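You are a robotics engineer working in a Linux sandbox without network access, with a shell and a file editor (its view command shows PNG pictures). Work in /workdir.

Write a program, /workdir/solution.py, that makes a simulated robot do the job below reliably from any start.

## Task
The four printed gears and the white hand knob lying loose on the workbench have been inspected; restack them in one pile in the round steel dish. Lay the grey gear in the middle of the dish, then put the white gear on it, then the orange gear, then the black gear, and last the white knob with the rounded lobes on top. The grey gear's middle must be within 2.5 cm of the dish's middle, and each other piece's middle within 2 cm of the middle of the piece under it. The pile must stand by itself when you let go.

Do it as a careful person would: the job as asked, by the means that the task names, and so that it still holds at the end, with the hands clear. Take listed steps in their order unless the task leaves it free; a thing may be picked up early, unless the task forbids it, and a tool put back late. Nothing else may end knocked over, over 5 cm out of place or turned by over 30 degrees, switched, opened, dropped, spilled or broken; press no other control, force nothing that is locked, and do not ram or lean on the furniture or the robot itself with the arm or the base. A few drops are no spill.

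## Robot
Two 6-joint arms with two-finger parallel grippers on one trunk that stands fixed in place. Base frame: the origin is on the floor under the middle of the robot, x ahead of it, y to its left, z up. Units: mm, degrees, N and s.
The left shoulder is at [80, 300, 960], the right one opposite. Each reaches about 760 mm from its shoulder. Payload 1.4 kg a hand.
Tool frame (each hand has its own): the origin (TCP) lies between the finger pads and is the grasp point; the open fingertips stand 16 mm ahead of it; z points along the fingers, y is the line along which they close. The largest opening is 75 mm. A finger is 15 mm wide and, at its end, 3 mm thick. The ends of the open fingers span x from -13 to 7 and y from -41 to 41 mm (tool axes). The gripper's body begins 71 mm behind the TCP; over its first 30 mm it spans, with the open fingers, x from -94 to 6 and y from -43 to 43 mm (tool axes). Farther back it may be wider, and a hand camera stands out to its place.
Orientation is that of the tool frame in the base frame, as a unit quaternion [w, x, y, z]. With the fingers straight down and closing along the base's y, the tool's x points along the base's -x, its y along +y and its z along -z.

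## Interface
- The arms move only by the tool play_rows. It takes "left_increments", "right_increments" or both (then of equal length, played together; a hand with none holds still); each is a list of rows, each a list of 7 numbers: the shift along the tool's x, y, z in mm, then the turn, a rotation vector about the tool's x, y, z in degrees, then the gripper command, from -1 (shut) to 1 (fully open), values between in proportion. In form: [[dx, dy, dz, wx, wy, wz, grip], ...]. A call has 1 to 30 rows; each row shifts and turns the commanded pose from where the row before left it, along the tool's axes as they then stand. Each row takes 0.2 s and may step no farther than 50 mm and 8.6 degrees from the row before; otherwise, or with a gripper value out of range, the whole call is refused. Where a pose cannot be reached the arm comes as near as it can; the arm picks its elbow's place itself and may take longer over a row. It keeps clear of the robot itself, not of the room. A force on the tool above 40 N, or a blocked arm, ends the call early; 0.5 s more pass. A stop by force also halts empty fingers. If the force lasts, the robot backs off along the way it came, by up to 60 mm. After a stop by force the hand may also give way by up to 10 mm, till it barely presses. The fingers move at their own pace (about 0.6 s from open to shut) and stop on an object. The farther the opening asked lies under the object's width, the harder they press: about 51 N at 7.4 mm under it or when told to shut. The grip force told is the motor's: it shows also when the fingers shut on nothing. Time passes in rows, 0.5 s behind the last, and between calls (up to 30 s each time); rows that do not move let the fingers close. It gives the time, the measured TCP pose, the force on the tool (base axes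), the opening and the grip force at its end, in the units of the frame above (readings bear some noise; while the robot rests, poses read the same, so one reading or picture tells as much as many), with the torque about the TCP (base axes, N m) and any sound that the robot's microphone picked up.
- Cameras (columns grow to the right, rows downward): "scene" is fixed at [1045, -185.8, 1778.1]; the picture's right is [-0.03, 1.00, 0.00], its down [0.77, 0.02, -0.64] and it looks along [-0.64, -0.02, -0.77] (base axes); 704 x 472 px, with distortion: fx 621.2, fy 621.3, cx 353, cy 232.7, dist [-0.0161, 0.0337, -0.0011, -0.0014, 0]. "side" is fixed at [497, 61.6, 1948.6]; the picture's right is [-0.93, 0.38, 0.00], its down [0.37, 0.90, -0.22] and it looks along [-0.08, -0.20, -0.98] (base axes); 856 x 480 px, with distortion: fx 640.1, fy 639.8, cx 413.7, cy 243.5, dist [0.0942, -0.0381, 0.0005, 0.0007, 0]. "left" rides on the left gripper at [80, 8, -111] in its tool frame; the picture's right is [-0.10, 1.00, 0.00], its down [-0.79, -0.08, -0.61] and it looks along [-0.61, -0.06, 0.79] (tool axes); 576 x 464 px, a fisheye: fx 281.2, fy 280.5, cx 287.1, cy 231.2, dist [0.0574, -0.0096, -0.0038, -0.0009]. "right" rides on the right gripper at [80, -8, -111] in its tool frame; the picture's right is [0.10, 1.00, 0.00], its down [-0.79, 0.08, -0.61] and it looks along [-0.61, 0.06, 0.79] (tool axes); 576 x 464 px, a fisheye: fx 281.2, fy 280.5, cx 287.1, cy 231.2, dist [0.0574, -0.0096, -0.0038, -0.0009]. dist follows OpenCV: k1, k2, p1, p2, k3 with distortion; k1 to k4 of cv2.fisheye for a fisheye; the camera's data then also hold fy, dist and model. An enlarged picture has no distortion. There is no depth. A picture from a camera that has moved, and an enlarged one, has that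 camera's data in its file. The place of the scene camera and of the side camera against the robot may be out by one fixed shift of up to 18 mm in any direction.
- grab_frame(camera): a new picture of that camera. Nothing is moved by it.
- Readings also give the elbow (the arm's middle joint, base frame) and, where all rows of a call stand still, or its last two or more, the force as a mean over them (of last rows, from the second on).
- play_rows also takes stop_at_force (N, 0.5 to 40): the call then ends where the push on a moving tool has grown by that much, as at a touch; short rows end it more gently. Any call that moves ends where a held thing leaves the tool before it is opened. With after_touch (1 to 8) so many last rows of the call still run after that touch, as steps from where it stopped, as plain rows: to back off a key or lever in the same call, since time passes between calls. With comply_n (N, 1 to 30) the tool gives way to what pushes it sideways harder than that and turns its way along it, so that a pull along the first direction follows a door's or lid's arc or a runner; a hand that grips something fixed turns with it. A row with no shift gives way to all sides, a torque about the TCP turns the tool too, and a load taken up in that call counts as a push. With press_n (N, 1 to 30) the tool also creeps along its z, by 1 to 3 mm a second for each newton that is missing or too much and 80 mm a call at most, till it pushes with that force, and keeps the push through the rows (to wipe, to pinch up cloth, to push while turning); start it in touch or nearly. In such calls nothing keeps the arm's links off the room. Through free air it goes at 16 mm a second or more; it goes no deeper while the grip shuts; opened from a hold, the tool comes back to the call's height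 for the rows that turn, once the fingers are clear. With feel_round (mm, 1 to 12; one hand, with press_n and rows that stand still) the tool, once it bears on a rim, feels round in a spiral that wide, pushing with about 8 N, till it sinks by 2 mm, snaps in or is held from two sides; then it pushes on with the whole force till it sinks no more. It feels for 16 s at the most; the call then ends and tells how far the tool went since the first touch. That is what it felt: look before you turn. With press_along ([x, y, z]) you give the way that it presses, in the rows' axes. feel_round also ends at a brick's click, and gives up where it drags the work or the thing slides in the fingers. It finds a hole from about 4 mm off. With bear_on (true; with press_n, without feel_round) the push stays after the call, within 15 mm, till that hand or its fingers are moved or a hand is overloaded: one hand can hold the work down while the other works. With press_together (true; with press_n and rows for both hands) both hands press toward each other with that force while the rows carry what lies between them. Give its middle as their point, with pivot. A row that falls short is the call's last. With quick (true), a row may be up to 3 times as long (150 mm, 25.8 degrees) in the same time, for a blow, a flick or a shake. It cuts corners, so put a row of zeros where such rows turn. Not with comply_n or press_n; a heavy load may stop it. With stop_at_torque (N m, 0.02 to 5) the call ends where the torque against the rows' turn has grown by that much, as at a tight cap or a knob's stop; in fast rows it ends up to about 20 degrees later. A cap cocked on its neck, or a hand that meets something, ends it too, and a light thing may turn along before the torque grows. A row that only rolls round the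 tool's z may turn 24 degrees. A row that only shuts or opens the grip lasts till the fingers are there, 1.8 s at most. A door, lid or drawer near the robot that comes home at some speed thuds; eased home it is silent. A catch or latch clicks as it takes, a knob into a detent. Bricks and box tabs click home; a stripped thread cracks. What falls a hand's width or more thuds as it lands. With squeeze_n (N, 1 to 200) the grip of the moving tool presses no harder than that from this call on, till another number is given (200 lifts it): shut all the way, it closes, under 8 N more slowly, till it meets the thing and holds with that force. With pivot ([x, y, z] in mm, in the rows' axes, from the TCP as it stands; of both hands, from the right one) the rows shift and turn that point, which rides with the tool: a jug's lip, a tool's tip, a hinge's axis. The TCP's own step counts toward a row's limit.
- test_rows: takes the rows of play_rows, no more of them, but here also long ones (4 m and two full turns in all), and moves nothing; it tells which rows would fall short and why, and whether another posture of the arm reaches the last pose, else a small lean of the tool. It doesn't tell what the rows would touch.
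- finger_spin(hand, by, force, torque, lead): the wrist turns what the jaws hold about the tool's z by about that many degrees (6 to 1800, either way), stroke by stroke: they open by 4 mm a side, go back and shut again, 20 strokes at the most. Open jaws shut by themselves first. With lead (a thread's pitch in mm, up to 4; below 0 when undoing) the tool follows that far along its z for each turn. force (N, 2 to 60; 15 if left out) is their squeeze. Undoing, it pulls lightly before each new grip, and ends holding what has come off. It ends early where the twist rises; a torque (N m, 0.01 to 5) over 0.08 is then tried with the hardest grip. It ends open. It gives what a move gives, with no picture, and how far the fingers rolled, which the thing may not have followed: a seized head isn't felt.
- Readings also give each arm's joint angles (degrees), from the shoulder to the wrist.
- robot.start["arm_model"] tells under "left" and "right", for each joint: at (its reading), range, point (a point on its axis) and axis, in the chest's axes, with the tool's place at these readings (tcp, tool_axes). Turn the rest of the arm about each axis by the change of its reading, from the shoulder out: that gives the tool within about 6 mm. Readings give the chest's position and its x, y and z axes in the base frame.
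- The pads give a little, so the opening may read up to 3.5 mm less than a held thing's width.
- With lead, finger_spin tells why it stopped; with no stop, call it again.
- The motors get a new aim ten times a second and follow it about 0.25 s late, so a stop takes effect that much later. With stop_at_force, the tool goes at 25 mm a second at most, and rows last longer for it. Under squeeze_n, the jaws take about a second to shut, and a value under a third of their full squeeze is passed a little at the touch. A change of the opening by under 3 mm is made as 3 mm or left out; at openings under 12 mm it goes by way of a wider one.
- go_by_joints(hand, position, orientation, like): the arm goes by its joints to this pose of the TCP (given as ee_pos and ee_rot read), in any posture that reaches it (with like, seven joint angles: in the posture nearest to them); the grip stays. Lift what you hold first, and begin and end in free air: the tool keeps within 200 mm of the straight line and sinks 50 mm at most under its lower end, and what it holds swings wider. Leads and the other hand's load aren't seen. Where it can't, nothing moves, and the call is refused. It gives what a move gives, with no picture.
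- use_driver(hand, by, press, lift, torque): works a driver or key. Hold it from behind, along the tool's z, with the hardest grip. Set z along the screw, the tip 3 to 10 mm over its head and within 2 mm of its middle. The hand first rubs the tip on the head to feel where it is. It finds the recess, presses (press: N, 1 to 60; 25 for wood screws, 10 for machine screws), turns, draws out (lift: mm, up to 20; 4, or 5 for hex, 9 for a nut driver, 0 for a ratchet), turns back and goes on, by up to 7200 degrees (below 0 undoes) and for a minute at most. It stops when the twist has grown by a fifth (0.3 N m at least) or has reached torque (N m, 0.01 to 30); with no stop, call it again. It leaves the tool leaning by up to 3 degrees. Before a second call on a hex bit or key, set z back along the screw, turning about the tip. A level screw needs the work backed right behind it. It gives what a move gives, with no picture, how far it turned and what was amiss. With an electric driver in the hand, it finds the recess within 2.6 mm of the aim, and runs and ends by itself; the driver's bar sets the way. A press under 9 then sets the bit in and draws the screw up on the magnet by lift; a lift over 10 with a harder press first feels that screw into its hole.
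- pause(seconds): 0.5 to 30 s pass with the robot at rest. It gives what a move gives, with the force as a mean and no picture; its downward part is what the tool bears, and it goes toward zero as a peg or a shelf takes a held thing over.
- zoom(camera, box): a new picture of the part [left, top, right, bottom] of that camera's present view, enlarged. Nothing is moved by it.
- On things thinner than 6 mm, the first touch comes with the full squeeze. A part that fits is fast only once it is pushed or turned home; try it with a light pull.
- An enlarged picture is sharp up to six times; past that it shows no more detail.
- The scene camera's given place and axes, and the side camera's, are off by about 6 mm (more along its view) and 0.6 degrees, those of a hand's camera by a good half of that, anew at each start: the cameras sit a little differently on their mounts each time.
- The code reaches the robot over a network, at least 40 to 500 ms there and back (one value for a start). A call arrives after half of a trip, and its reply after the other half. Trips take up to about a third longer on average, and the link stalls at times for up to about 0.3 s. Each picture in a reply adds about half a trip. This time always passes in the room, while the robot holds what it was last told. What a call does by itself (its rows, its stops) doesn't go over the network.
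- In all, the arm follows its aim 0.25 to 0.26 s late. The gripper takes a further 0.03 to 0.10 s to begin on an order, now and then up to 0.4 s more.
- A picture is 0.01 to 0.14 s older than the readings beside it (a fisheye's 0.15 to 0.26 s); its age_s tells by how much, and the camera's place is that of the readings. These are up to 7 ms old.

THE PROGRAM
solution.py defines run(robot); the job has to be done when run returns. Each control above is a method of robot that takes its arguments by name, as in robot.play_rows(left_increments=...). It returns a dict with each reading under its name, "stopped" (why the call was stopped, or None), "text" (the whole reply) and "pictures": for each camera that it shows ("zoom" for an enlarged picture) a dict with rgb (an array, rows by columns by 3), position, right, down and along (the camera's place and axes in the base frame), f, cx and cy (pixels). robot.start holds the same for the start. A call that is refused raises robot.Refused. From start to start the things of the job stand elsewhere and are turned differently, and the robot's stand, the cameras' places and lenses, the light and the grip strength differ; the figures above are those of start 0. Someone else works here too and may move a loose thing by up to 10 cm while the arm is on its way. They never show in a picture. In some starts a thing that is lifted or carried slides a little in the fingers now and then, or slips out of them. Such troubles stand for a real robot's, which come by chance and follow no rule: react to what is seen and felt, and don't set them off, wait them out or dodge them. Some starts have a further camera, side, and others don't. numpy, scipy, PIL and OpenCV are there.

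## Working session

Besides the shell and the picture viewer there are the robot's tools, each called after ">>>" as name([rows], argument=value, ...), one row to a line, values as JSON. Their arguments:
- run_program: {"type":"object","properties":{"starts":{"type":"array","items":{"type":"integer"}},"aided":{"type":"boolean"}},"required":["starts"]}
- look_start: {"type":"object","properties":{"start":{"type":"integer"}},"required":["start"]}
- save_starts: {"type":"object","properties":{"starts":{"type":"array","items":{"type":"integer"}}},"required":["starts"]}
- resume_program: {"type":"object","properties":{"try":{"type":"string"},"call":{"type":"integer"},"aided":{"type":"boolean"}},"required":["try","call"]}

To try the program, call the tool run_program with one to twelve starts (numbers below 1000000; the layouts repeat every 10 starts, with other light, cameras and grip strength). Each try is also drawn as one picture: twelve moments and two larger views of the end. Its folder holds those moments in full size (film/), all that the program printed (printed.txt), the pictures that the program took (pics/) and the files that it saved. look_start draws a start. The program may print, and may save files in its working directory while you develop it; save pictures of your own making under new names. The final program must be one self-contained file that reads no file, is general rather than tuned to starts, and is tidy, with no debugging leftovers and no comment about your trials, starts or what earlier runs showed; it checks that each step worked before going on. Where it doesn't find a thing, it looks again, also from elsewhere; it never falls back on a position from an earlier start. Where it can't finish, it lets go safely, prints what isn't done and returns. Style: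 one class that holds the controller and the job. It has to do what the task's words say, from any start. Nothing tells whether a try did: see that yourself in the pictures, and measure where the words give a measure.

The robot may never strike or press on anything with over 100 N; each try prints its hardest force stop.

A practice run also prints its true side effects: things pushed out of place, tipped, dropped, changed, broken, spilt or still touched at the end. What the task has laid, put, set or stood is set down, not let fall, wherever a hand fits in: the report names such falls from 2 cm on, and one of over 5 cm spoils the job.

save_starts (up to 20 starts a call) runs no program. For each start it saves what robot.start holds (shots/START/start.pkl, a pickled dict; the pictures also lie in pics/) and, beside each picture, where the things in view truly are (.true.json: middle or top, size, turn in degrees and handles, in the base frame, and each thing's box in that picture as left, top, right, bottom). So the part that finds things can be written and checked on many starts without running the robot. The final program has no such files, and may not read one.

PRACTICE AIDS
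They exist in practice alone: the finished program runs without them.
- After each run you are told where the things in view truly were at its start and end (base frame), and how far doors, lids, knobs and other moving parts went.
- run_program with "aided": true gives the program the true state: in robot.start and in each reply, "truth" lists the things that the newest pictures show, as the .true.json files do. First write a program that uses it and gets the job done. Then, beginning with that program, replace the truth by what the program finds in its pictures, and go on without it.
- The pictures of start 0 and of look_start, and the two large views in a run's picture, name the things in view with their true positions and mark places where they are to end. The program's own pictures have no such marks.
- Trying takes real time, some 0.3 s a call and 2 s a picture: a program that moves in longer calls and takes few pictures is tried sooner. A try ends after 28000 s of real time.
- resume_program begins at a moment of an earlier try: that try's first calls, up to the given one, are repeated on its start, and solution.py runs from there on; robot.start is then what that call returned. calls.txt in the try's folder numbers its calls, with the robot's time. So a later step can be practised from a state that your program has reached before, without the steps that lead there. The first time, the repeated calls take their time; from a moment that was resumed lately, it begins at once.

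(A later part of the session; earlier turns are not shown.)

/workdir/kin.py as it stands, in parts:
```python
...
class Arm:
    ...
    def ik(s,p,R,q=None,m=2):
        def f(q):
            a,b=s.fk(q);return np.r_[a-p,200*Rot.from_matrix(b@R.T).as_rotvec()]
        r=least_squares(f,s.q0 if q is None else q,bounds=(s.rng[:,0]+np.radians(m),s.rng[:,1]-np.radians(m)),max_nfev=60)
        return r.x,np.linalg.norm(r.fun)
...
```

View /workdir/runs/002_start0/film.png

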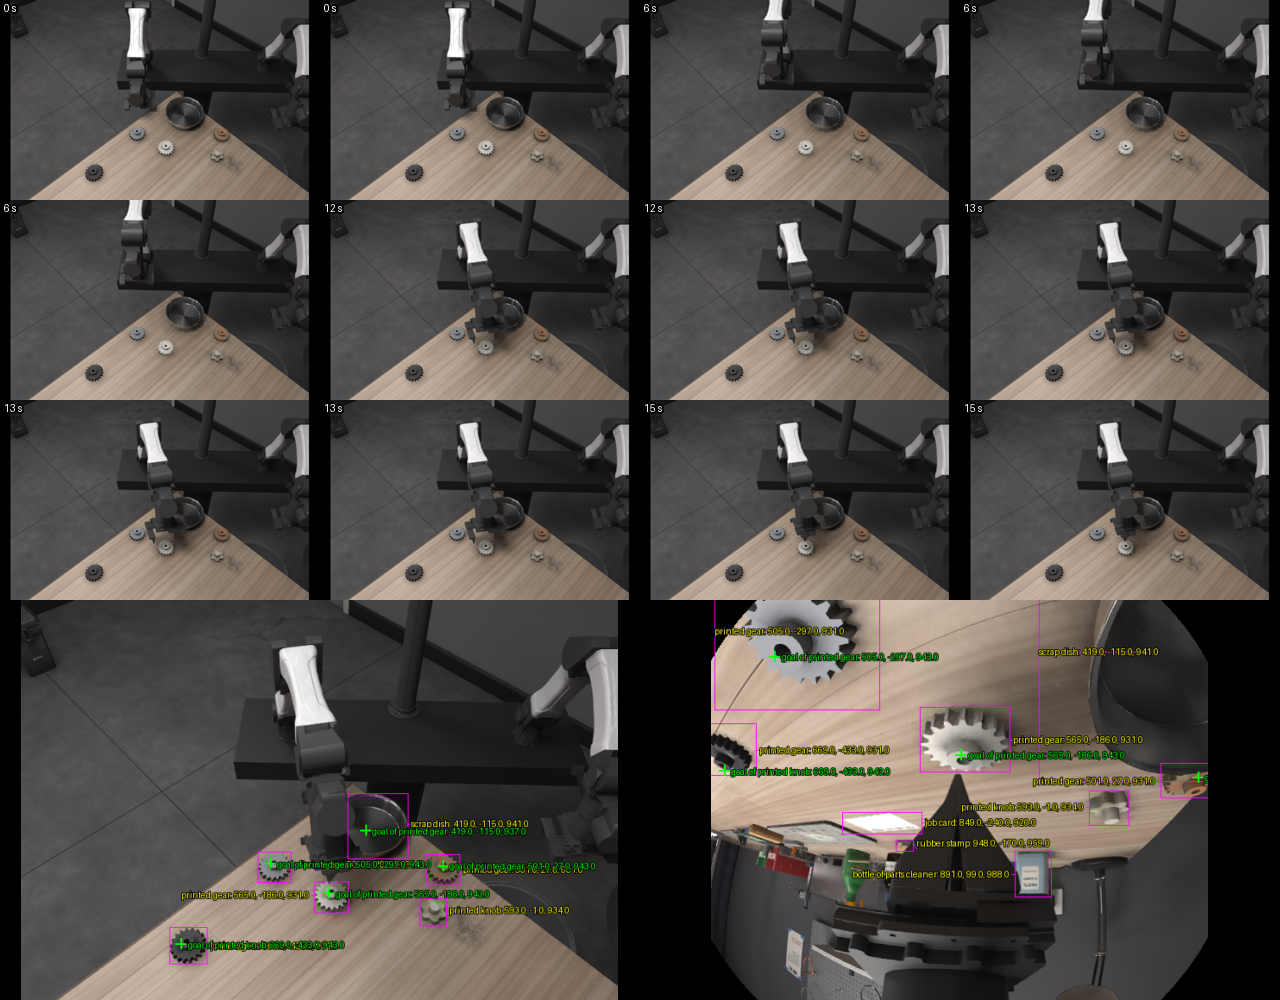

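```bash
cd /workdir; cat > mont.py <<'E'
import sys,cv2,numpy as np
# mont.py out cols w files...
out,cols,w=sys.argv[1],int(sys.argv[2]),int(sys.argv[3])
ims=[]
for f in sys.argv[4:]:
    im=cv2.imread(f);im=cv2.resize(im,(w,int(im.shape[0]*w/im.shape[1])),interpolation=cv2.INTER_AREA)
    cv2.putText(im,f.split('/')[-1][:-4],(3,14),0,.5,(0,255,255),1);ims.append(im)
while len(ims)%cols: ims.append(np.zeros((1,w,3),np.uint8))
rows=[]
for j in range(0,len(ims),cols):
    h=max(i.shape[0] for i in ims[j:j+cols])
    rows.append(np.hstack([np.pad(i,((0,h-i.shape[0]),(0,0),(0,0))) for i in ims[j:j+cols]]))
cv2.imwrite(out,np.vstack(rows))
E
cd runs/002_start0/pics; python3 /workdir/mont.py /workdir/v/m.png 3 560 00[1-6]_zoom.png 026_zoom.png 023_right.png 025_side.png
```

```text
(no output)
```

View /workdir/v/m.png

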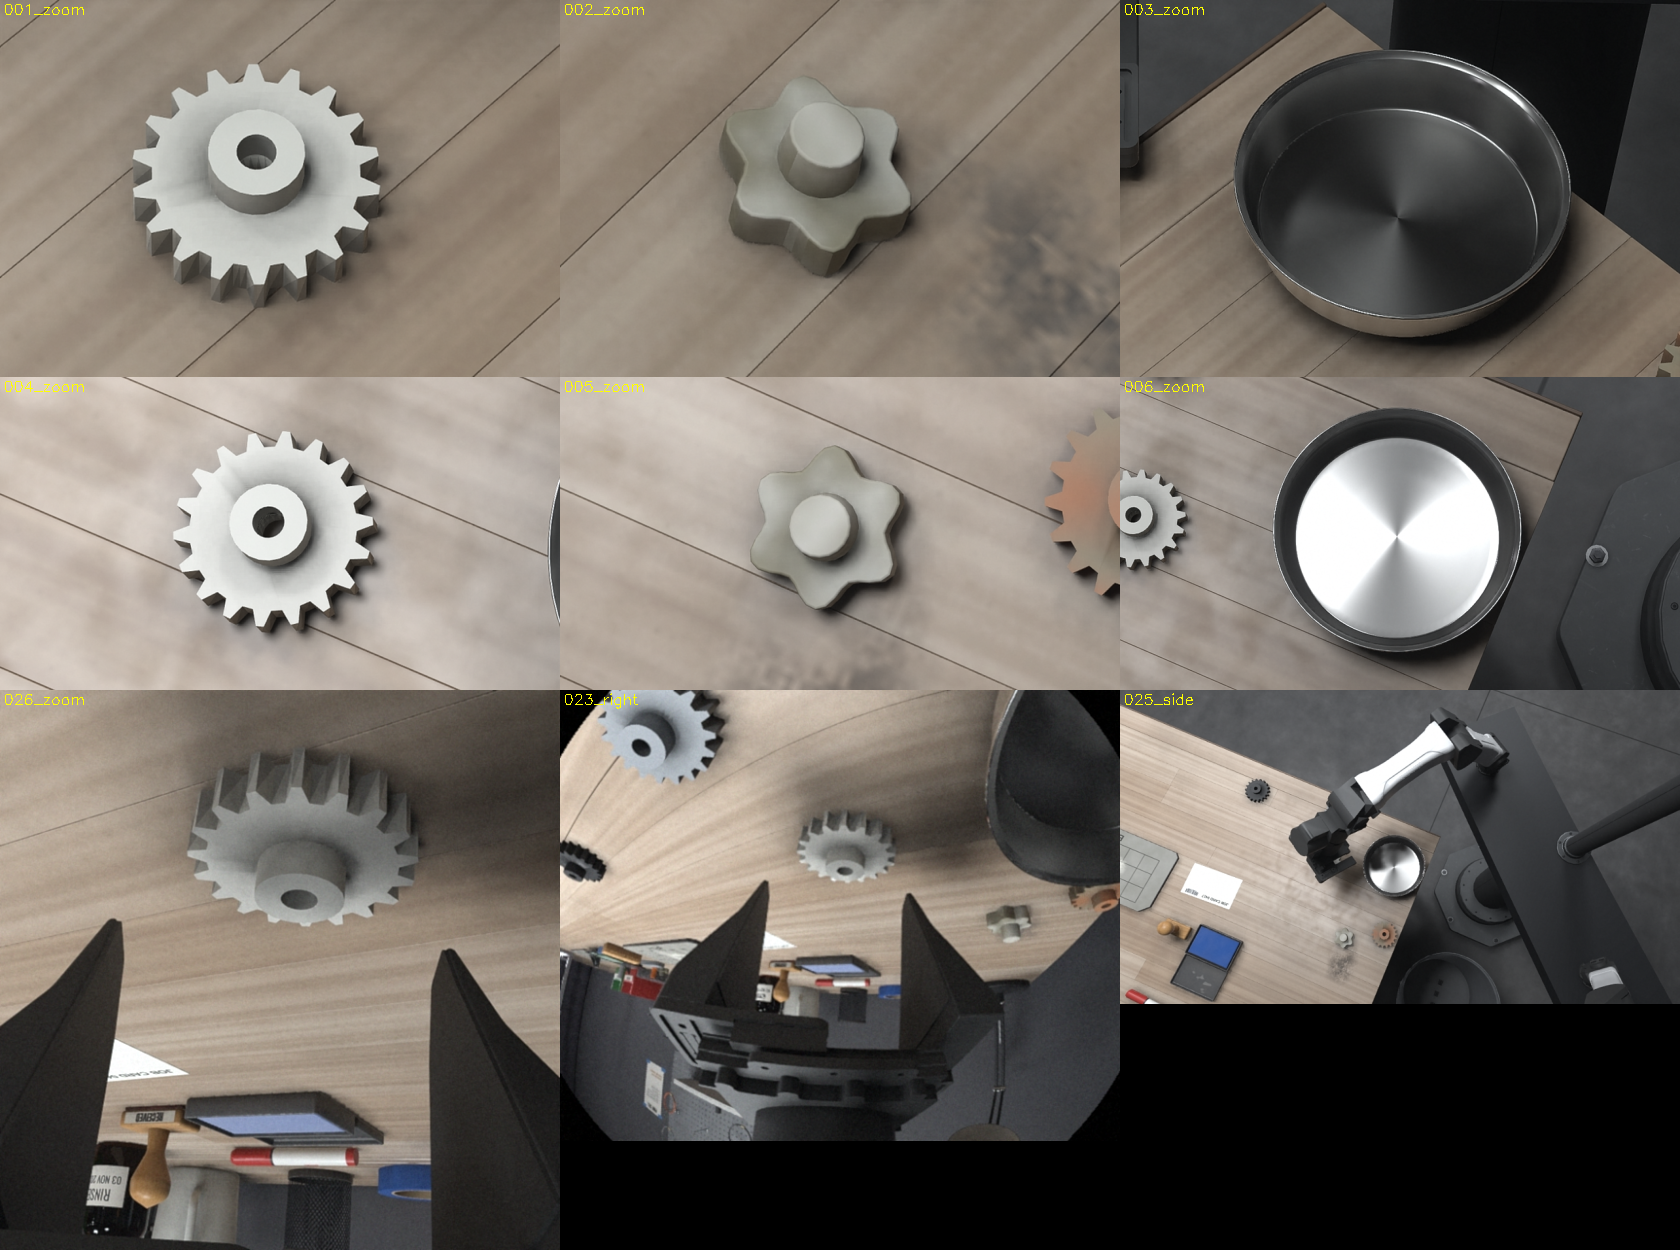

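```bash
cd /workdir
cat runs/002_start0/pics/026_zoom.json; cat > rect.py <<'E'
import json,cv2,numpy as np
def load(f):
    d=json.load(open(f.replace('.png','.json')));d={k:(np.array(v) if isinstance(v,list) else v) for k,v in d.items()}
    d['rgb']=cv2.imread(f)[:,:,::-1].copy();return d
def back(d,uv,z):
    r=d['along']+d['right']*(uv[0]-d['cx'])/d['f']+d['down']*(uv[1]-d['cy'])/d['f'];return d['position']+r*(z-d['position'][2])/r[2]
def rect(d,c,half=35,s=10):
    g=(np.arange(2*half*s)-half*s)/s;X,Y=np.meshgrid(g,-g);P=np.dstack([X,Y,0*X])+c-d['position']
    z=P@d['along'];return cv2.remap(d['rgb'],(d['cx']+d['f']*(P@d['right'])/z).astype('f'),(d['cy']+d['f']*(P@d['down'])/z).astype('f'),cv2.INTER_CUBIC)
if __name__=='__main__':
    b='runs/002_start0/pics/';o=[]
    for f,uv,zt,z in [('004',(268*856/560,(522-377)*856/560),942,932),('005',((821-560)*856/560,(526-377)*856/560),948,934)]:
        d=load(b+f+'_zoom.png');c=back(d,uv,zt);print(c);c[2]=z;im=rect(d,c)
        for r in (10,18,24,25,30):cv2.circle(im,(350,350),r*10,(255,0,0),1)
        o.append(im)
    cv2.imwrite('v/m.png',np.hstack(o)[:,:,::-1])
E
python3 rect.py
```

```text
{"position": [429.5, -223.9, 1033.3], "right": [-0.2851, 0.9573, -0.048], "down": [0.345, 0.1492, 0.9267], "along": [0.8942, 0.2476, -0.3728], "f": 639.8, "cx": 293.7, "cy": 318.0, "age_s": 0.193}[ 566.49788563 -174.81219749  942.        ]
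[594.25733842   8.49347072 948.        ]
```

View /workdir/v/m.png

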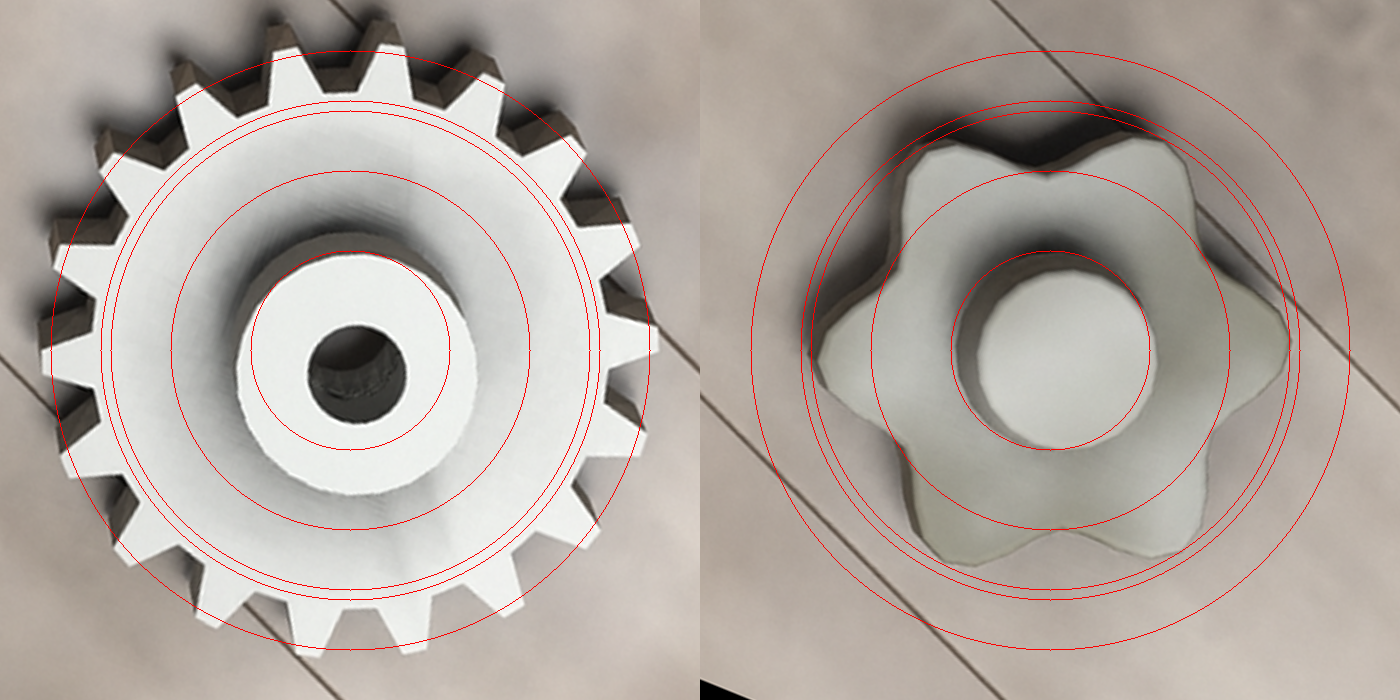

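```bash
cd /workdir; mkdir -p src; cat > src/a_geom.py <<'E'
import itertools
from types import SimpleNamespace

import cv2
import numpy as np
from scipy.optimize import linear_sum_assignment
from scipy.spatial.transform import Rotation

UP = np.array([0.0, 0.0, 1.0])


# ---------------------------------------------------------------- poses (4 x 4, mm)

def unit(v):
    return v / (np.linalg.norm(v, axis=-1, keepdims=True) + 1e-12)


def turn(vector):
    """Rotation matrix of a rotation vector given in degrees."""
    return Rotation.from_rotvec(np.asarray(vector, float), degrees=True).as_matrix()


def turn_vector(matrix):
    return Rotation.from_matrix(matrix).as_rotvec(degrees=True)


def turn_between(a, b):
    """The smallest rotation that takes direction a to direction b."""
    return turn(unit(np.cross(a, b)) * angle_between(a, b))


def angle_between(a, b):
    return float(np.degrees(np.arctan2(np.linalg.norm(np.cross(a, b)), np.dot(a, b))))


def wrap(angle, period=360.0):
    return (angle + period / 2) % period - period / 2


def bearing(v):
    return float(np.degrees(np.arctan2(v[1], v[0])))


def make_pose(position=(0, 0, 0), rotation=np.eye(3)):
    pose = np.eye(4)
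    pose[:3, :3], pose[:3, 3] = rotation, position
    return pose


def inverse(pose):
    return make_pose(-pose[:3, :3].T @ pose[:3, 3], pose[:3, :3].T)


def apply(pose, points):
    return np.asarray(points, float) @ pose[:3, :3].T + pose[:3, 3]


def shifted(pose, shift):
    return make_pose(pose[:3, 3] + shift, pose[:3, :3])


def turned(pose, rotation):
    """The pose turned about its own origin by a rotation given in base axes."""
    return make_pose(pose[:3, 3], rotation @ pose[:3, :3])


def blend(a, b, share):
    rotation = a[:3, :3] @ turn(share * turn_vector(a[:3, :3].T @ b[:3, :3]))
    return make_pose(a[:3, 3] + share * (b[:3, 3] - a[:3, 3]), rotation)


def level_distance(a, b):
    return float(np.linalg.norm(a[:2, 3] - b[:2, 3]))


def tool_rotation(heading, lean):
    """Fingers that close along a level line and lean from straight down toward a heading."""
    return turn([0, 0, heading]) @ turn([0, -lean, 0]) @ np.diag([-1.0, 1.0, -1.0])


E
cat > src/b_cam.py <<'E'
# ---------------------------------------------------------------- cameras

def camera_axes(picture):
    return np.array([picture["right"], picture["down"], picture["along"]], float)


def project(picture, points):
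    """Pixel coordinates of base frame points."""
    local = (np.asarray(points, float) - picture["position"]) @ camera_axes(picture).T
    x, y, z = local[..., 0], local[..., 1], local[..., 2]
    k = picture.get("dist")
    if picture.get("model") == "fisheye":
        r = np.hypot(x, y) + 1e-9
        t = np.arctan2(r, z)
        scale = t * np.polyval([k[3], k[2], k[1], k[0], 1], np.minimum(t, 1.4) ** 2) / r
        x, y = x * scale, y * scale
    else:
        x, y = x / np.maximum(z, 1.0), y / np.maximum(z, 1.0)
        if k is not None:
            r2 = np.minimum(x * x + y * y, 1.5)
            radial = np.polyval([k[4], k[1], k[0], 1], r2)
            x, y = (x * radial + 2 * k[2] * x * y + k[3] * (r2 + 2 * x * x),
                    y * radial + 2 * k[3] * x * y + k[2] * (r2 + 2 * y * y))
    return np.stack([picture["cx"] + picture["f"] * x,
                     picture["cy"] + picture.get("fy", picture["f"]) * y], -1)


def pixel_rays(view, pixels):
    """Rays of unit depth through pixels of a distortion-free view."""
    flat = (np.asarray(pixels, float) - [view["cx"], view["cy"]]) / view["f"]
    return flat @ camera_axes(view)[:2] + view["along"]


def in_frame(picture, pixels, margin=0):
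    rows, columns = picture["rgb"].shape[:2]
    return np.all((pixels >= margin) & (pixels <= [columns - 1 - margin, rows - 1 - margin]), -1)


def sample(image, pixels):
    """Bilinear samples of an image at a 2-D array of pixel coordinates."""
    return cv2.remap(image, pixels.astype(np.float32), None, cv2.INTER_LINEAR,
                     borderMode=cv2.BORDER_REPLICATE)


def aimed_view(picture, centre, half, scale):
    """Resamples a picture to an upright pinhole view of `half` mm around a point, at `scale` px/mm,
    and adds the structure tensor of its colour gradients."""
    position = np.asarray(picture["position"], float)
    along = unit(centre - position)
    right = unit(np.cross(along, [1e-3, 0, 1]))
    size = 2 * int(half * scale) + 1
    view = dict(position=position, right=right, down=np.cross(along, right), along=along,
                f=scale * np.linalg.norm(centre - position), cx=size // 2, cy=size // 2, scale=scale)
    grid = np.dstack(np.meshgrid(np.arange(size), np.arange(size)))
    pixels = project(picture, position + 100 * pixel_rays(view, grid))
    source = picture["rgb"].astype(np.float32)
    shrink = np.linalg.norm(pixels[size // 2, size // 2 + 1] - pixels[size // 2, size // 2])
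    if shrink > 1.3:
        source = cv2.GaussianBlur(source, (0, 0), 0.4 * min(shrink, 10))
    view["rgb"] = sample(source, pixels)
    view["valid"] = in_frame(picture, pixels, 1).astype(np.float32)
    tone = 16 * np.sqrt(cv2.GaussianBlur(view["rgb"], (0, 0), 0.8 + 0.15 * scale) + 4)
    gx, gy = (cv2.Sobel(tone, cv2.CV_32F, *order, scale=1 / 8) for order in ((1, 0), (0, 1)))
    view["tensor"] = np.dstack([(gx * gx).mean(2), (gx * gy).mean(2), (gy * gy).mean(2)])
    view["tensor"] *= view["valid"][..., None]
    energy = (view["tensor"][..., 0] + view["tensor"][..., 2])[view["valid"] > 0]
    view["grain"] = max(0.25, float(np.sqrt(np.percentile(energy, 35)))) if energy.size else 1.0
    return view


def edge_evidence(tensor, nx, ny, grain):
    """Gradient strength along a normal, and how far (0 to 1) it speaks for an edge with that normal."""
    xx, xy, yy = tensor[..., 0], tensor[..., 1], tensor[..., 2]
    across = np.maximum(xx * nx * nx + 2 * xy * nx * ny + yy * ny * ny, 0)
    return np.sqrt(across), across / (across + (3 * grain) ** 2) * (across / (xx + yy + 1e-9)) ** 3


E
cat > src/c_shape.py <<'E'
# ---------------------------------------------------------------- shapes (origin: middle of the foot)

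def outline(repeats, profile):
    """Polygon made of a repeated run of (degrees, radius) corners."""
    polar = np.array([(a + k * 360 / repeats, r) for k in range(repeats) for a, r in profile])
    angles = np.radians(polar[:, 0])
    return polar[:, 1:] * np.c_[np.cos(angles), np.sin(angles)]


def circle(radius):
    return outline(int(np.clip(3 * radius, 16, 96)), [(0, radius)])


def line_samples(starts, ends, spacing=2.5):
    """Rows of point, direction and length for short pieces of straight lines."""
    rows = [np.zeros((0, 7))]
    for a, b in zip(starts, ends):
        length = np.linalg.norm(b - a)
        n = max(1, round(length / spacing))
        points = a + np.outer((np.arange(n) + 0.5) / n, b - a)
        rows.append(np.c_[points, np.tile([*unit(b - a), length / n], (n, 1))])
    return np.vstack(rows)


def ring_samples(polygon, height, spacing=2.5):
    corners = np.c_[polygon, np.full(len(polygon), height)]
    return line_samples(corners, np.roll(corners, -1, 0), spacing)


def make_piece(body, body_top, hub_radius, height, period, bore=None):
    """A flat body with a round hub on it."""
    prisms = [(body, 0.0, body_top), (circle(hub_radius), body_top, height)]
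    rings = [ring_samples(polygon, z) for polygon, low, high in prisms for z in (low, high)]
    if bore:
        rings += [ring_samples(circle(bore), z) for z in (0.0, height)]
    radii = np.linalg.norm(body, axis=1)
    profile = np.interp(np.radians(np.arange(-180, 180.5, 0.5)),
                        np.arctan2(body[:, 1], body[:, 0]), radii, period=2 * np.pi)
    return SimpleNamespace(prisms=prisms, edges=np.vstack(rings), profile=profile, radius=radii.max(),
                           core=radii.min(), body_top=body_top, hub_radius=hub_radius,
                           height=height, period=period)


def make_dish(radius, height, foot_radius, floor_radius, floor):
    rings = [ring_samples(circle(r), z, 5) for r, z in ((radius, height), (foot_radius, 0.0), (floor_radius, floor))]
    return SimpleNamespace(prisms=[], edges=np.vstack(rings), radius=radius, height=height,
                           foot_radius=foot_radius, floor=floor, period=0)


GEAR = make_piece(outline(18, [(-5.1, 25.8), (-2.15, 30.7), (2.15, 30.7), (5.1, 25.8)]), 12.0, 12.0, 22.0, 20, bore=5.0)
KNOB = make_piece(outline(6, [(a, 21 + 3 * np.cos(np.radians(6 * a))) for a in np.arange(-30, 30, 7.5)]), 14.0, 9.5, 28.0, 60)
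DISH = make_dish(74.0, 42.0, 66.0, 63.0, 3.0)


def middle(shape, pose):
    return apply(pose, [0, 0, shape.height / 2])


def sight_lines(points, eye, pose, reach):
    """Points along the lines of sight from model points toward the eye, in a body's own frame."""
    back = inverse(pose)
    points, eye = apply(back, points), apply(back, eye)
    steps = np.r_[0.7:8:0.9, 8:reach:2.0]
    return (points[:, None] + unit(eye - points)[:, None] * steps[:, None]).transpose(2, 0, 1)


def hidden_by(shape, pose, points, eye):
    """Which points a piece or the dish hides from the eye."""
    if not shape.prisms:
        local, eye = apply(inverse(pose), points), apply(inverse(pose), eye)
        rays = unit(eye - local)
        at_rim = local + rays * ((shape.height - local[:, 2]) / np.maximum(rays[:, 2], 1e-3))[:, None]
        span = (at_rim - local)[:, :2]
        share = np.clip(-(local[:, :2] * span).sum(1) / ((span * span).sum(1) + 1e-9), 0, 1)
        nearest = np.linalg.norm(local[:, :2] + share[:, None] * span, axis=1)
        within = np.linalg.norm(local[:, :2], axis=1) < shape.foot_radius - 1
        through_mouth = np.linalg.norm(at_rim[:, :2], axis=1) < shape.radius - 2
        behind = through_mouth | (nearest < shape.foot_radius - 0.5)
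        return (local[:, 2] < shape.height - 1) & np.where(within, ~through_mouth, behind)
    x, y, z = sight_lines(points, eye, pose, 76)
    rim = shape.profile[np.rint(2 * np.degrees(np.arctan2(y, x))).astype(int) + 360]
    solid = np.hypot(x, y) < np.where(z < shape.body_top - 0.05, rim, shape.hub_radius) - 0.3
    return (solid & (z > 0.05) & (z < shape.height - 0.05)).any(1)


def hidden_by_fingers(tool, gap, points, eye):
    x, y, z = sight_lines(points, eye, tool, 110)
    back = 17 - z
    return ((back > 0) & (x < 8) & (x > -13 - 0.9 * back)
            & (abs(y) > gap / 2 - 1) & (abs(y) < gap / 2 + 5 + 0.45 * back)).any(1)


def visible_edges(shape, pose, eye, hide=None):
    """The edge samples of a shape, in its own frame, that the eye can see."""
    local_eye = apply(inverse(pose), eye)
    edges = [shape.edges]
    for polygon, low, high in shape.prisms:
        side = unit(np.roll(polygon, -1, 0) - polygon)
        facing = ((local_eye[:2] - polygon) * np.c_[side[:, 1], -side[:, 0]]).sum(1) > 0
        sharp = (side * np.roll(side, 1, 0)).sum(1) < 0.6
        corners = polygon[(facing != np.roll(facing, 1)) | (facing & sharp)]
        for z in low + (high - low) * np.array([0.2, 0.5, 0.8]):
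            edges.append(np.c_[corners, np.tile([z, *UP, (high - low) / 5], (len(corners), 1))])
    edges = np.vstack(edges)
    points = apply(pose, edges[:, :3])
    seen = ~hidden_by(shape, pose, points, eye)
    if hide is not None:
        seen[seen] = ~hide(points[seen], eye)
    return edges[seen]


def project_edges(view, edges, pose):
    """Pixels, image normals and image lengths of edge samples."""
    pixels = project(view, apply(pose, edges[:, :3]))
    along = project(view, apply(pose, edges[:, :3] + 0.1 * edges[:, 3:6])) - pixels
    return pixels, unit(along)[:, ::-1] * [1, -1], 10 * np.linalg.norm(along, axis=1) * edges[:, 6]


E
cat > src/d_fit.py <<'E'
# ---------------------------------------------------------------- fitting shapes to pictures

def direction_maps(view, bins=8):
    """Edge evidence for each of a few edge directions, less what any direction would find there."""
    angles = np.arange(bins) * np.pi / bins
    maps = np.array([cv2.GaussianBlur(
        edge_evidence(view["tensor"], float(np.cos(a)), float(np.sin(a)), view["grain"])[1], (0, 0), 0.8)
        for a in angles])
    return maps - 0.5 * np.roll(maps, bins // 2, 0) - 0.5 * maps.mean(0)


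def slide_shape(view, shape, poses, reach, hide=None, peaks=1):
    """Slides the shape's edges across a view, by up to `reach` mm, from each of some poses.
    Returns the best places as (score, pose), best first."""
    span = int(reach * view["scale"])
    maps = np.pad(direction_maps(view), ((0, 0), (span, span), (span, span)))
    windows = np.lib.stride_tricks.sliding_window_view(maps, (2 * span + 1,) * 2, axis=(1, 2))
    found = []
    for pose in poses:
        pixels, normals, lengths = project_edges(view, visible_edges(shape, pose, view["position"], hide), pose)
        bins = np.rint(np.arctan2(normals[:, 1], normals[:, 0]) / np.pi * len(maps)).astype(int) % len(maps)
        score = np.zeros(windows.shape[-2:], np.float32)
        shares = (lengths / (lengths.sum() + 1e-9)).astype(np.float32)
        for i in np.flatnonzero(in_frame(view, pixels)):
            score += shares[i] * windows[bins[i], round(pixels[i, 1]), round(pixels[i, 0])]
        depth = (middle(shape, pose) - view["position"]) @ view["along"]
        for _ in range(peaks):
            _, best, _, at = cv2.minMaxLoc(score)
            shift = (np.array(at) - span) @ camera_axes(view)[:2] * depth / view["f"]
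            found.append((best, shifted(pose, shift)))
            cv2.circle(score, at, int(0.6 * shape.radius * view["scale"]), -1.0, -1)
    return sorted(found, key=lambda item: -item[0])


def match_edges(view, pixels, normals, window):
    """Offset along its normal, and evidence, of the picture's edge that suits each sample best."""
    offsets = np.arange(-np.ceil(window) - 1, np.ceil(window) + 1.5, 0.5)
    tensor = sample(view["tensor"], pixels[:, None] + normals[:, None] * offsets[:, None])
    strength, evidence = edge_evidence(tensor, normals[:, :1], normals[:, 1:], view["grain"])
    before, here, after = strength[:, :-4], strength[:, 2:-2], strength[:, 4:]
    peak = (here >= strength[:, 1:-3]) & (here > strength[:, 3:-1]) & (2 * here > before + after)
    evidence, offsets = evidence[:, 2:-2] * peak, offsets[2:-2]
    pick = np.arange(len(pixels)), np.argmax(evidence * here ** 0.3 * np.exp(-(offsets / window) ** 2), 1)
    fraction = (after - before)[pick] / (2 * np.maximum((2 * here - before - after)[pick], 1e-6))
    return offsets[pick[1]] + np.clip(fraction, -0.5, 0.5), evidence[pick]


def align_edges(view, edges_at, pose, prior, slack, windows):
    """Moves a pose until the edges given by `edges_at(pose)` lie on those of the view. `slack` holds how
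    far it may stray from the prior pose: mm along, then degrees about the base axes. Returns the pose
    and the share of the edges that the picture bears out."""
    support = 0.0
    for window in windows:
        edges = edges_at(pose)
        if len(edges) < 12:
            return pose, 0.0
        window = max(window * view["scale"], 1.5)
        for _ in range(3):
            pixels, normals, lengths = project_edges(view, edges, pose)
            offset, evidence = match_edges(view, pixels, normals, window)
            points = apply(pose, edges[:, :3])
            depth = (points - view["position"]) @ view["along"]
            slope = ((pixels - [view["cx"], view["cy"]]) * normals).sum(1)
            by_shift = np.c_[view["f"] * normals, -slope] @ camera_axes(view) / depth[:, None]
            jacobian = np.c_[by_shift, np.radians(np.cross(points - pose[:3, 3], by_shift))]
            weight = evidence * lengths / (1 + (offset / (0.4 * window)) ** 2) ** 2 / (view["scale"] * window)
            stray = np.r_[pose[:3, 3] - prior[:3, 3], turn_vector(turn_between(prior[:3, 2], pose[:3, 2]))]
            stiffness = np.asarray(slack, float) ** -2
            step = np.linalg.solve((jacobian.T * weight) @ jacobian + np.diag(stiffness),
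                                   jacobian.T @ (weight * offset) - stiffness * stray)
            pose = turned(shifted(pose, step[:3]), turn(step[3:]))
        shown = lengths * sample(view["valid"], pixels[None])[0] * in_frame(view, pixels)
        close = np.exp(-(offset / max(1.0, 0.45 * view["scale"])) ** 2)
        support = float((shown * evidence * close).sum() / max(shown.sum(), 0.6 * lengths.sum()))
    return pose, support


def spins(shape, count):
    """Turns about a shape's own axis that cover its symmetry."""
    return [make_pose(rotation=turn([0, 0, a])) for a in np.unique(np.arange(count) * shape.period / count)]


def fit_shape(picture, shape, guess, reach, depth=0.0, tilt=0.0, hide=None, slack=None):
    """Finds a shape within `reach` mm across the view, `depth` mm along it and `tilt` degrees of a
    guess. With no reach it only follows the shape from the guess. Returns the pose and its support."""
    eye, centre = np.asarray(picture["position"], float), middle(shape, guess)
    distance = np.linalg.norm(centre - eye)
    extent = (shape.radius + 8) / np.sqrt(1 - min(0.7, shape.radius / distance)) + reach
    size = np.sqrt(GEAR.radius / shape.radius)
    slack = slack or [30, 30, 30, 4, 4, 30]

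    def edges_at(pose):
        return visible_edges(shape, pose, eye, hide)

    starts = [guess]
    if reach:
        coarse = aimed_view(picture, centre, extent, 1.1 * size)
        depths = np.linspace(-depth, depth, 2 * round(depth / (0.06 * distance)) + 1) * (depth > 0.03 * distance)
        tilts = np.linspace(-tilt, tilt, 2 * round(tilt / 4) + 1)
        poses = [turned(shifted(guess, d * coarse["along"]), turn(t * coarse["right"])) @ spin
                 for d, t, spin in itertools.product(depths, tilts, spins(shape, 4 if shape is GEAR else 6))]
        starts = [pose for _, pose in slide_shape(coarse, shape, poses, reach, hide)[:5]]
    view = aimed_view(picture, centre, extent, 2.0 * size)
    pose, _ = max((align_edges(view, edges_at, start, guess, slack, np.array([3.0, 2.0, 1.2]) / size)
                   for start in starts), key=lambda fit: fit[1])
    view = aimed_view(picture, middle(shape, pose), extent - reach, 4.0 * size ** 2)
    return align_edges(view, edges_at, pose, guess, slack, np.array([1.2, 0.8, 0.5]) / size ** 2)


E
cat > src/e_kin.py <<'E'
# ---------------------------------------------------------------- arm kinematics

def make_linkage(model, chest):
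    """Reduces the robot's arm model to a turning column, two links and a three-axis wrist."""
    moving = [i for i, (low, high) in enumerate(model["range"]) if high > low]
    points = apply(chest, np.array(model["point"])[moving])
    axes = np.array(model["axis"])[moving] @ chest[:3, :3].T
    tool = chest @ make_pose(model["tcp"], np.array(model["tool_axes"]).T)
    wrist = points[5] + axes[5] * ((points[4] - points[5]) @ axes[5])
    across = unit(np.cross(UP, wrist - points[0]))
    natural = [UP, across, across, across, np.cross(across, tool[:3, 2]), tool[:3, 2]]
    linkage = SimpleNamespace(
        column=np.r_[points[0, :2], points[1, 2]], offset=np.linalg.norm((points[1] - points[0])[:2]),
        lengths=np.linalg.norm([points[2] - points[1], points[3] - points[2], wrist - points[3]], axis=1),
        wrist=apply(inverse(tool), wrist), signs=np.sign((axes * natural).sum(1)), zero=np.zeros(6),
        limits=np.array(model["range"])[moving])
    linkage.zero = np.array(model["at"])[moving] - joint_angles(linkage, tool)[0]
    return linkage


def joint_angles(linkage, tool):
    """The joint angles of the elbow-up posture, and the mm by which the arm could stretch farther."""
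    upper, fore, hand = linkage.lengths
    wrist, z = apply(tool, linkage.wrist) - linkage.column, tool[:3, 2]
    swing = np.arctan2(wrist[1], wrist[0])
    out, across = np.array([np.cos(swing), np.sin(swing), 0]), np.array([-np.sin(swing), np.cos(swing), 0])
    pitch = np.arctan2(z @ out, z[2]) % (2 * np.pi)
    r, h = wrist @ out - linkage.offset - hand * np.sin(pitch), wrist[2] - hand * np.cos(pitch)
    elbow = np.arccos(np.clip((r * r + h * h - upper ** 2 - fore ** 2) / (2 * upper * fore), -1, 1))
    shoulder = np.arctan2(r, h) - np.arctan2(fore * np.sin(elbow), upper + fore * np.cos(elbow))
    hinge = out * np.cos(pitch) - UP * np.sin(pitch)
    angles = [swing, shoulder, elbow, pitch - shoulder - elbow, -np.arcsin(np.clip(z @ across, -1, 1)),
              np.arctan2(-hinge @ tool[:3, 1], hinge @ tool[:3, 0])]
    return linkage.zero + linkage.signs * np.degrees(angles), upper + fore - np.hypot(r, h)


def reach_margin(linkage, tool):
    """Room left at a pose: the least of the joints' degrees to their ends and the spare stretch in mm."""
    angles, stretch = joint_angles(linkage, tool)
    room = np.minimum(angles - linkage.limits[:, 0], linkage.limits[:, 1] - angles)
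    return float(min(room.min(), stretch))


E
cat > lib.py <<'E'
import glob,pickle,json,time,sys
for _f in sorted(glob.glob('/workdir/src/[a-m]_*.py')): exec(compile(open(_f).read(),_f,'exec'))
def load(f):
    d=json.load(open(f.replace('.png','.json')));d={k:(np.array(v) if isinstance(v,list) else v) for k,v in d.items()}
    d['rgb']=cv2.imread(f)[:,:,::-1].copy();return d
def draw(pic,shape,pose,hide=None,txt='',W=400,half=None):
    half=half or shape.radius*1.45
    v=aimed_view(pic,middle(shape,pose),half,W/2/half);im=np.ascontiguousarray((255*(v['rgb'][:,:,::-1]/255)**.7).astype(np.uint8))
    px,n,l=project_edges(v,visible_edges(shape,pose,v['position'],hide),pose)
    for p in px: cv2.circle(im,(int(p[0]*16),int(p[1]*16)),10,(0,0,255),-1,cv2.LINE_AA,4)
    cv2.putText(im,txt,(3,14),0,.45,(0,255,255),1)
    return cv2.resize(im,(W,W))
def sheet(ims,cols,f='/workdir/v/m.png'):
    ims=list(ims)
    while len(ims)%cols: ims.append(0*ims[0])
    cv2.imwrite(f,np.vstack([np.hstack(ims[j:j+cols]) for j in range(0,len(ims),cols)]))
np.set_printoptions(precision=2,suppress=True,linewidth=200)
E
cat > t1.py <<'E'
from lib import *
import kin
s=pickle.load(open('shots/3/start.pkl','rb'))
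for h,y in (('left',300),('right',-300)):
    L=make_linkage(s['arm_model'][h],make_pose(s['chest position'],np.array(s['chest axes']).T));A=kin.Arm(s['arm_model'][h]);print(L.zero,L.signs,L.lengths,L.wrist)
    T=make_pose([520,y+100,970],tool_rotation(40,30));print(joint_angles(L,T),np.degrees(A.ik(T[:3,3],T[:3,:3])[0]))
b='runs/002_start0/pics/';o=[]
for f,sh,c,kw in [('001_zoom',GEAR,(565,-186),{}),('002_zoom',KNOB,(593,-1),{}),('003_zoom',DISH,(419,-115),{}),('004_zoom',GEAR,(565,-186),{}),('005_zoom',KNOB,(593,-1),{}),('006_zoom',DISH,(419,-115),{}),('026_zoom',GEAR,(565,-186),dict(depth=18,tilt=4)),('023_right',GEAR,(565,-186),dict(depth=18,tilt=4))]:
    p=load(b+f+'.png');t=time.time();P,sc=fit_shape(p,sh,make_pose([*c,920]),30,**kw);print(f,P[:3,3],np.degrees(P[:2,2]),bearing(P[:3,0]),sc,time.time()-t);o.append(draw(p,sh,P))
sheet(o,4)
# lamp head
def ray(p,uv):
    return unit(pixel_rays(p,uv))
A_=np.zeros((3,3));b_=np.zeros(3)
for i,uv in ((4,(632,1028-944)),(14,(72,682-472))):
    p=pickle.load(open(f'shots/{i}/start.pkl','rb'))['pictures']['scene'];d=ray(p,uv);M=np.eye(3)-np.outer(d,d);A_+=M;b_+=M@p['position']
print('lamp',np.linalg.solve(A_,b_))
E
python3 t1.py
```

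```text
[  0.01  -0.    13.78 -13.77  90.     0.01] [-1.  1.  1.  1. -1. -1.] [263.98 252.24  73.99] [ -43.98   -0.   -166.33]Traceback (most recent call last):
  File "/workdir/t1.py", line 6, in <module>
    T=make_pose([520,y+100,970],tool_rotation(40,30));print(joint_angles(L,T),np.degrees(A.ik(T[:3,3],T[:3,:3])[0]))
                                                                                         ~~~~^^^^^^^^^^^^^^^^^^
  File "/workdir/kin.py", line 19, in ik
    r=least_squares(f,s.q0 if q is None else q,bounds=(s.rng[:,0]+np.radians(m),s.rng[:,1]-np.radians(m)),max_nfev=60)
    return func(*args, **kwargs)
    raise ValueError("Initial guess is outside of provided bounds")
ValueError: Initial guess is outside of provided bounds
```

View /workdir/v/m.png

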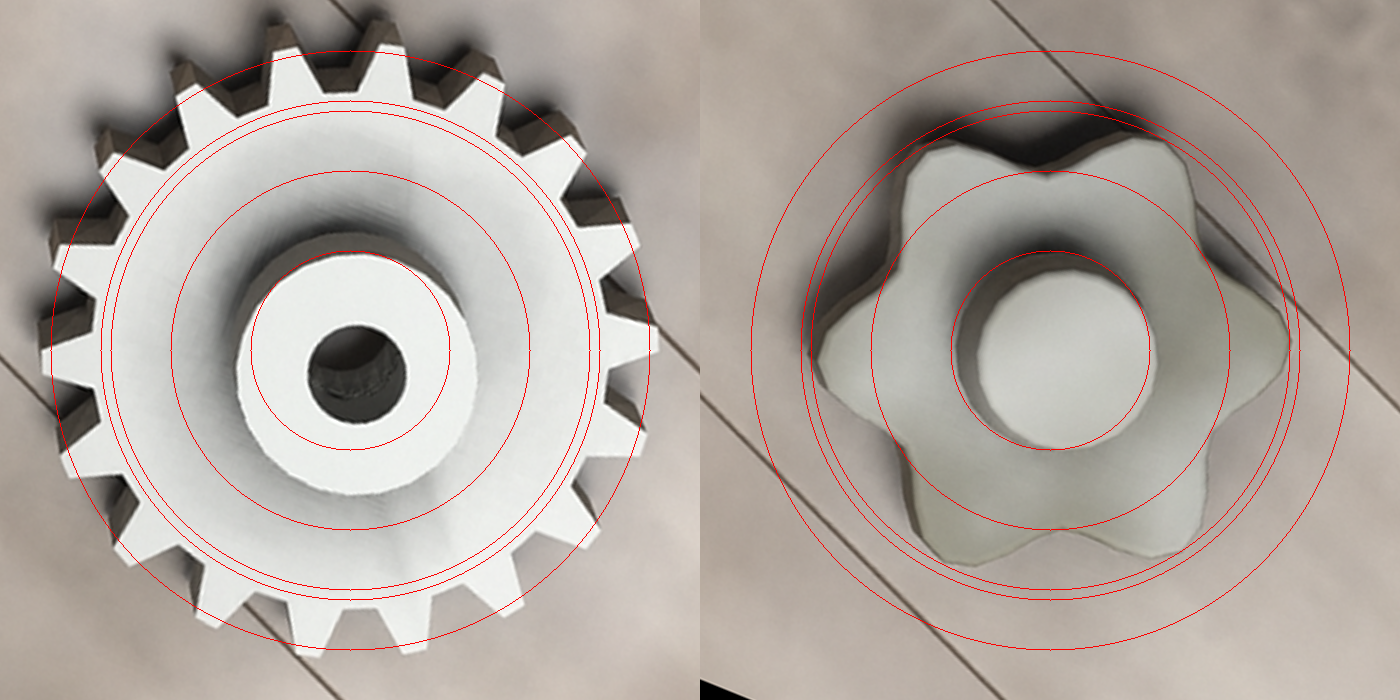

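```bash
cd /workdir; sed -i 's/T\[:3,:3\])\[0\]/T[:3,:3],m=0)[0]/' t1.py; python3 t1.py
```

```text
[  0.01  -0.    13.78 -13.77  90.     0.01] [-1.  1.  1.  1. -1. -1.] [263.98 252.24  73.99] [ -43.98   -0.   -166.33]
(array([ -9.48,  28.61,  72.79,  52.16, 104.71,  27.05]), np.float64(66.90252014882992)) [ -9.48  28.61  72.76  52.19 104.72  27.05]
[  0.     0.02  13.73 -13.75  90.     0.  ] [1. 1. 1. 1. 1. 1.] [264.04 252.29  73.98] [ -44.01    0.03 -166.37]
(array([  9.5 ,  28.6 ,  72.79,  52.15,  75.3 , -27.03]), np.float64(67.03383940755936)) [  9.48  28.6   72.76  52.19  75.29 -27.04]
001_zoom [ 567.73 -178.4   915.72] [-0.   -0.47] 2.156034289822348 0.6485112861855395 0.21411991119384766
002_zoom [585.63   7.85 896.78] [-0.1  -0.26] 2.4672822240588097 0.6417492074527215 0.1561293601989746
003_zoom [ 421.83 -107.01  913.82] [-0.51 -0.34] 0.07070492760299556 0.42643782460769203 0.09691119194030762
004_zoom [ 565.99 -173.27  926.6 ] [ 0.09 -0.04] 2.078157113821821 0.6595143415278084 0.17440414428710938
005_zoom [596.82   7.31 910.97] [-4.38  1.81] 2.29990764740367 0.625853163674021 0.15082836151123047
006_zoom [ 420.51 -104.58  921.27] [0.52 2.48] -0.41620027754405414 0.793527839944046 0.0670468807220459
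026_zoom [ 565.99 -183.23  926.08] [-1.06 -2.07] 0.0008329171389906869 0.5697518263850637 0.30170273780822754
023_right [ 565.83 -183.52  925.91] [-1.14 -1.96] -0.1773920961324074 0.4030035970835885 0.30286598205566406
lamp [ 747.05  167.13 1239.59]
```

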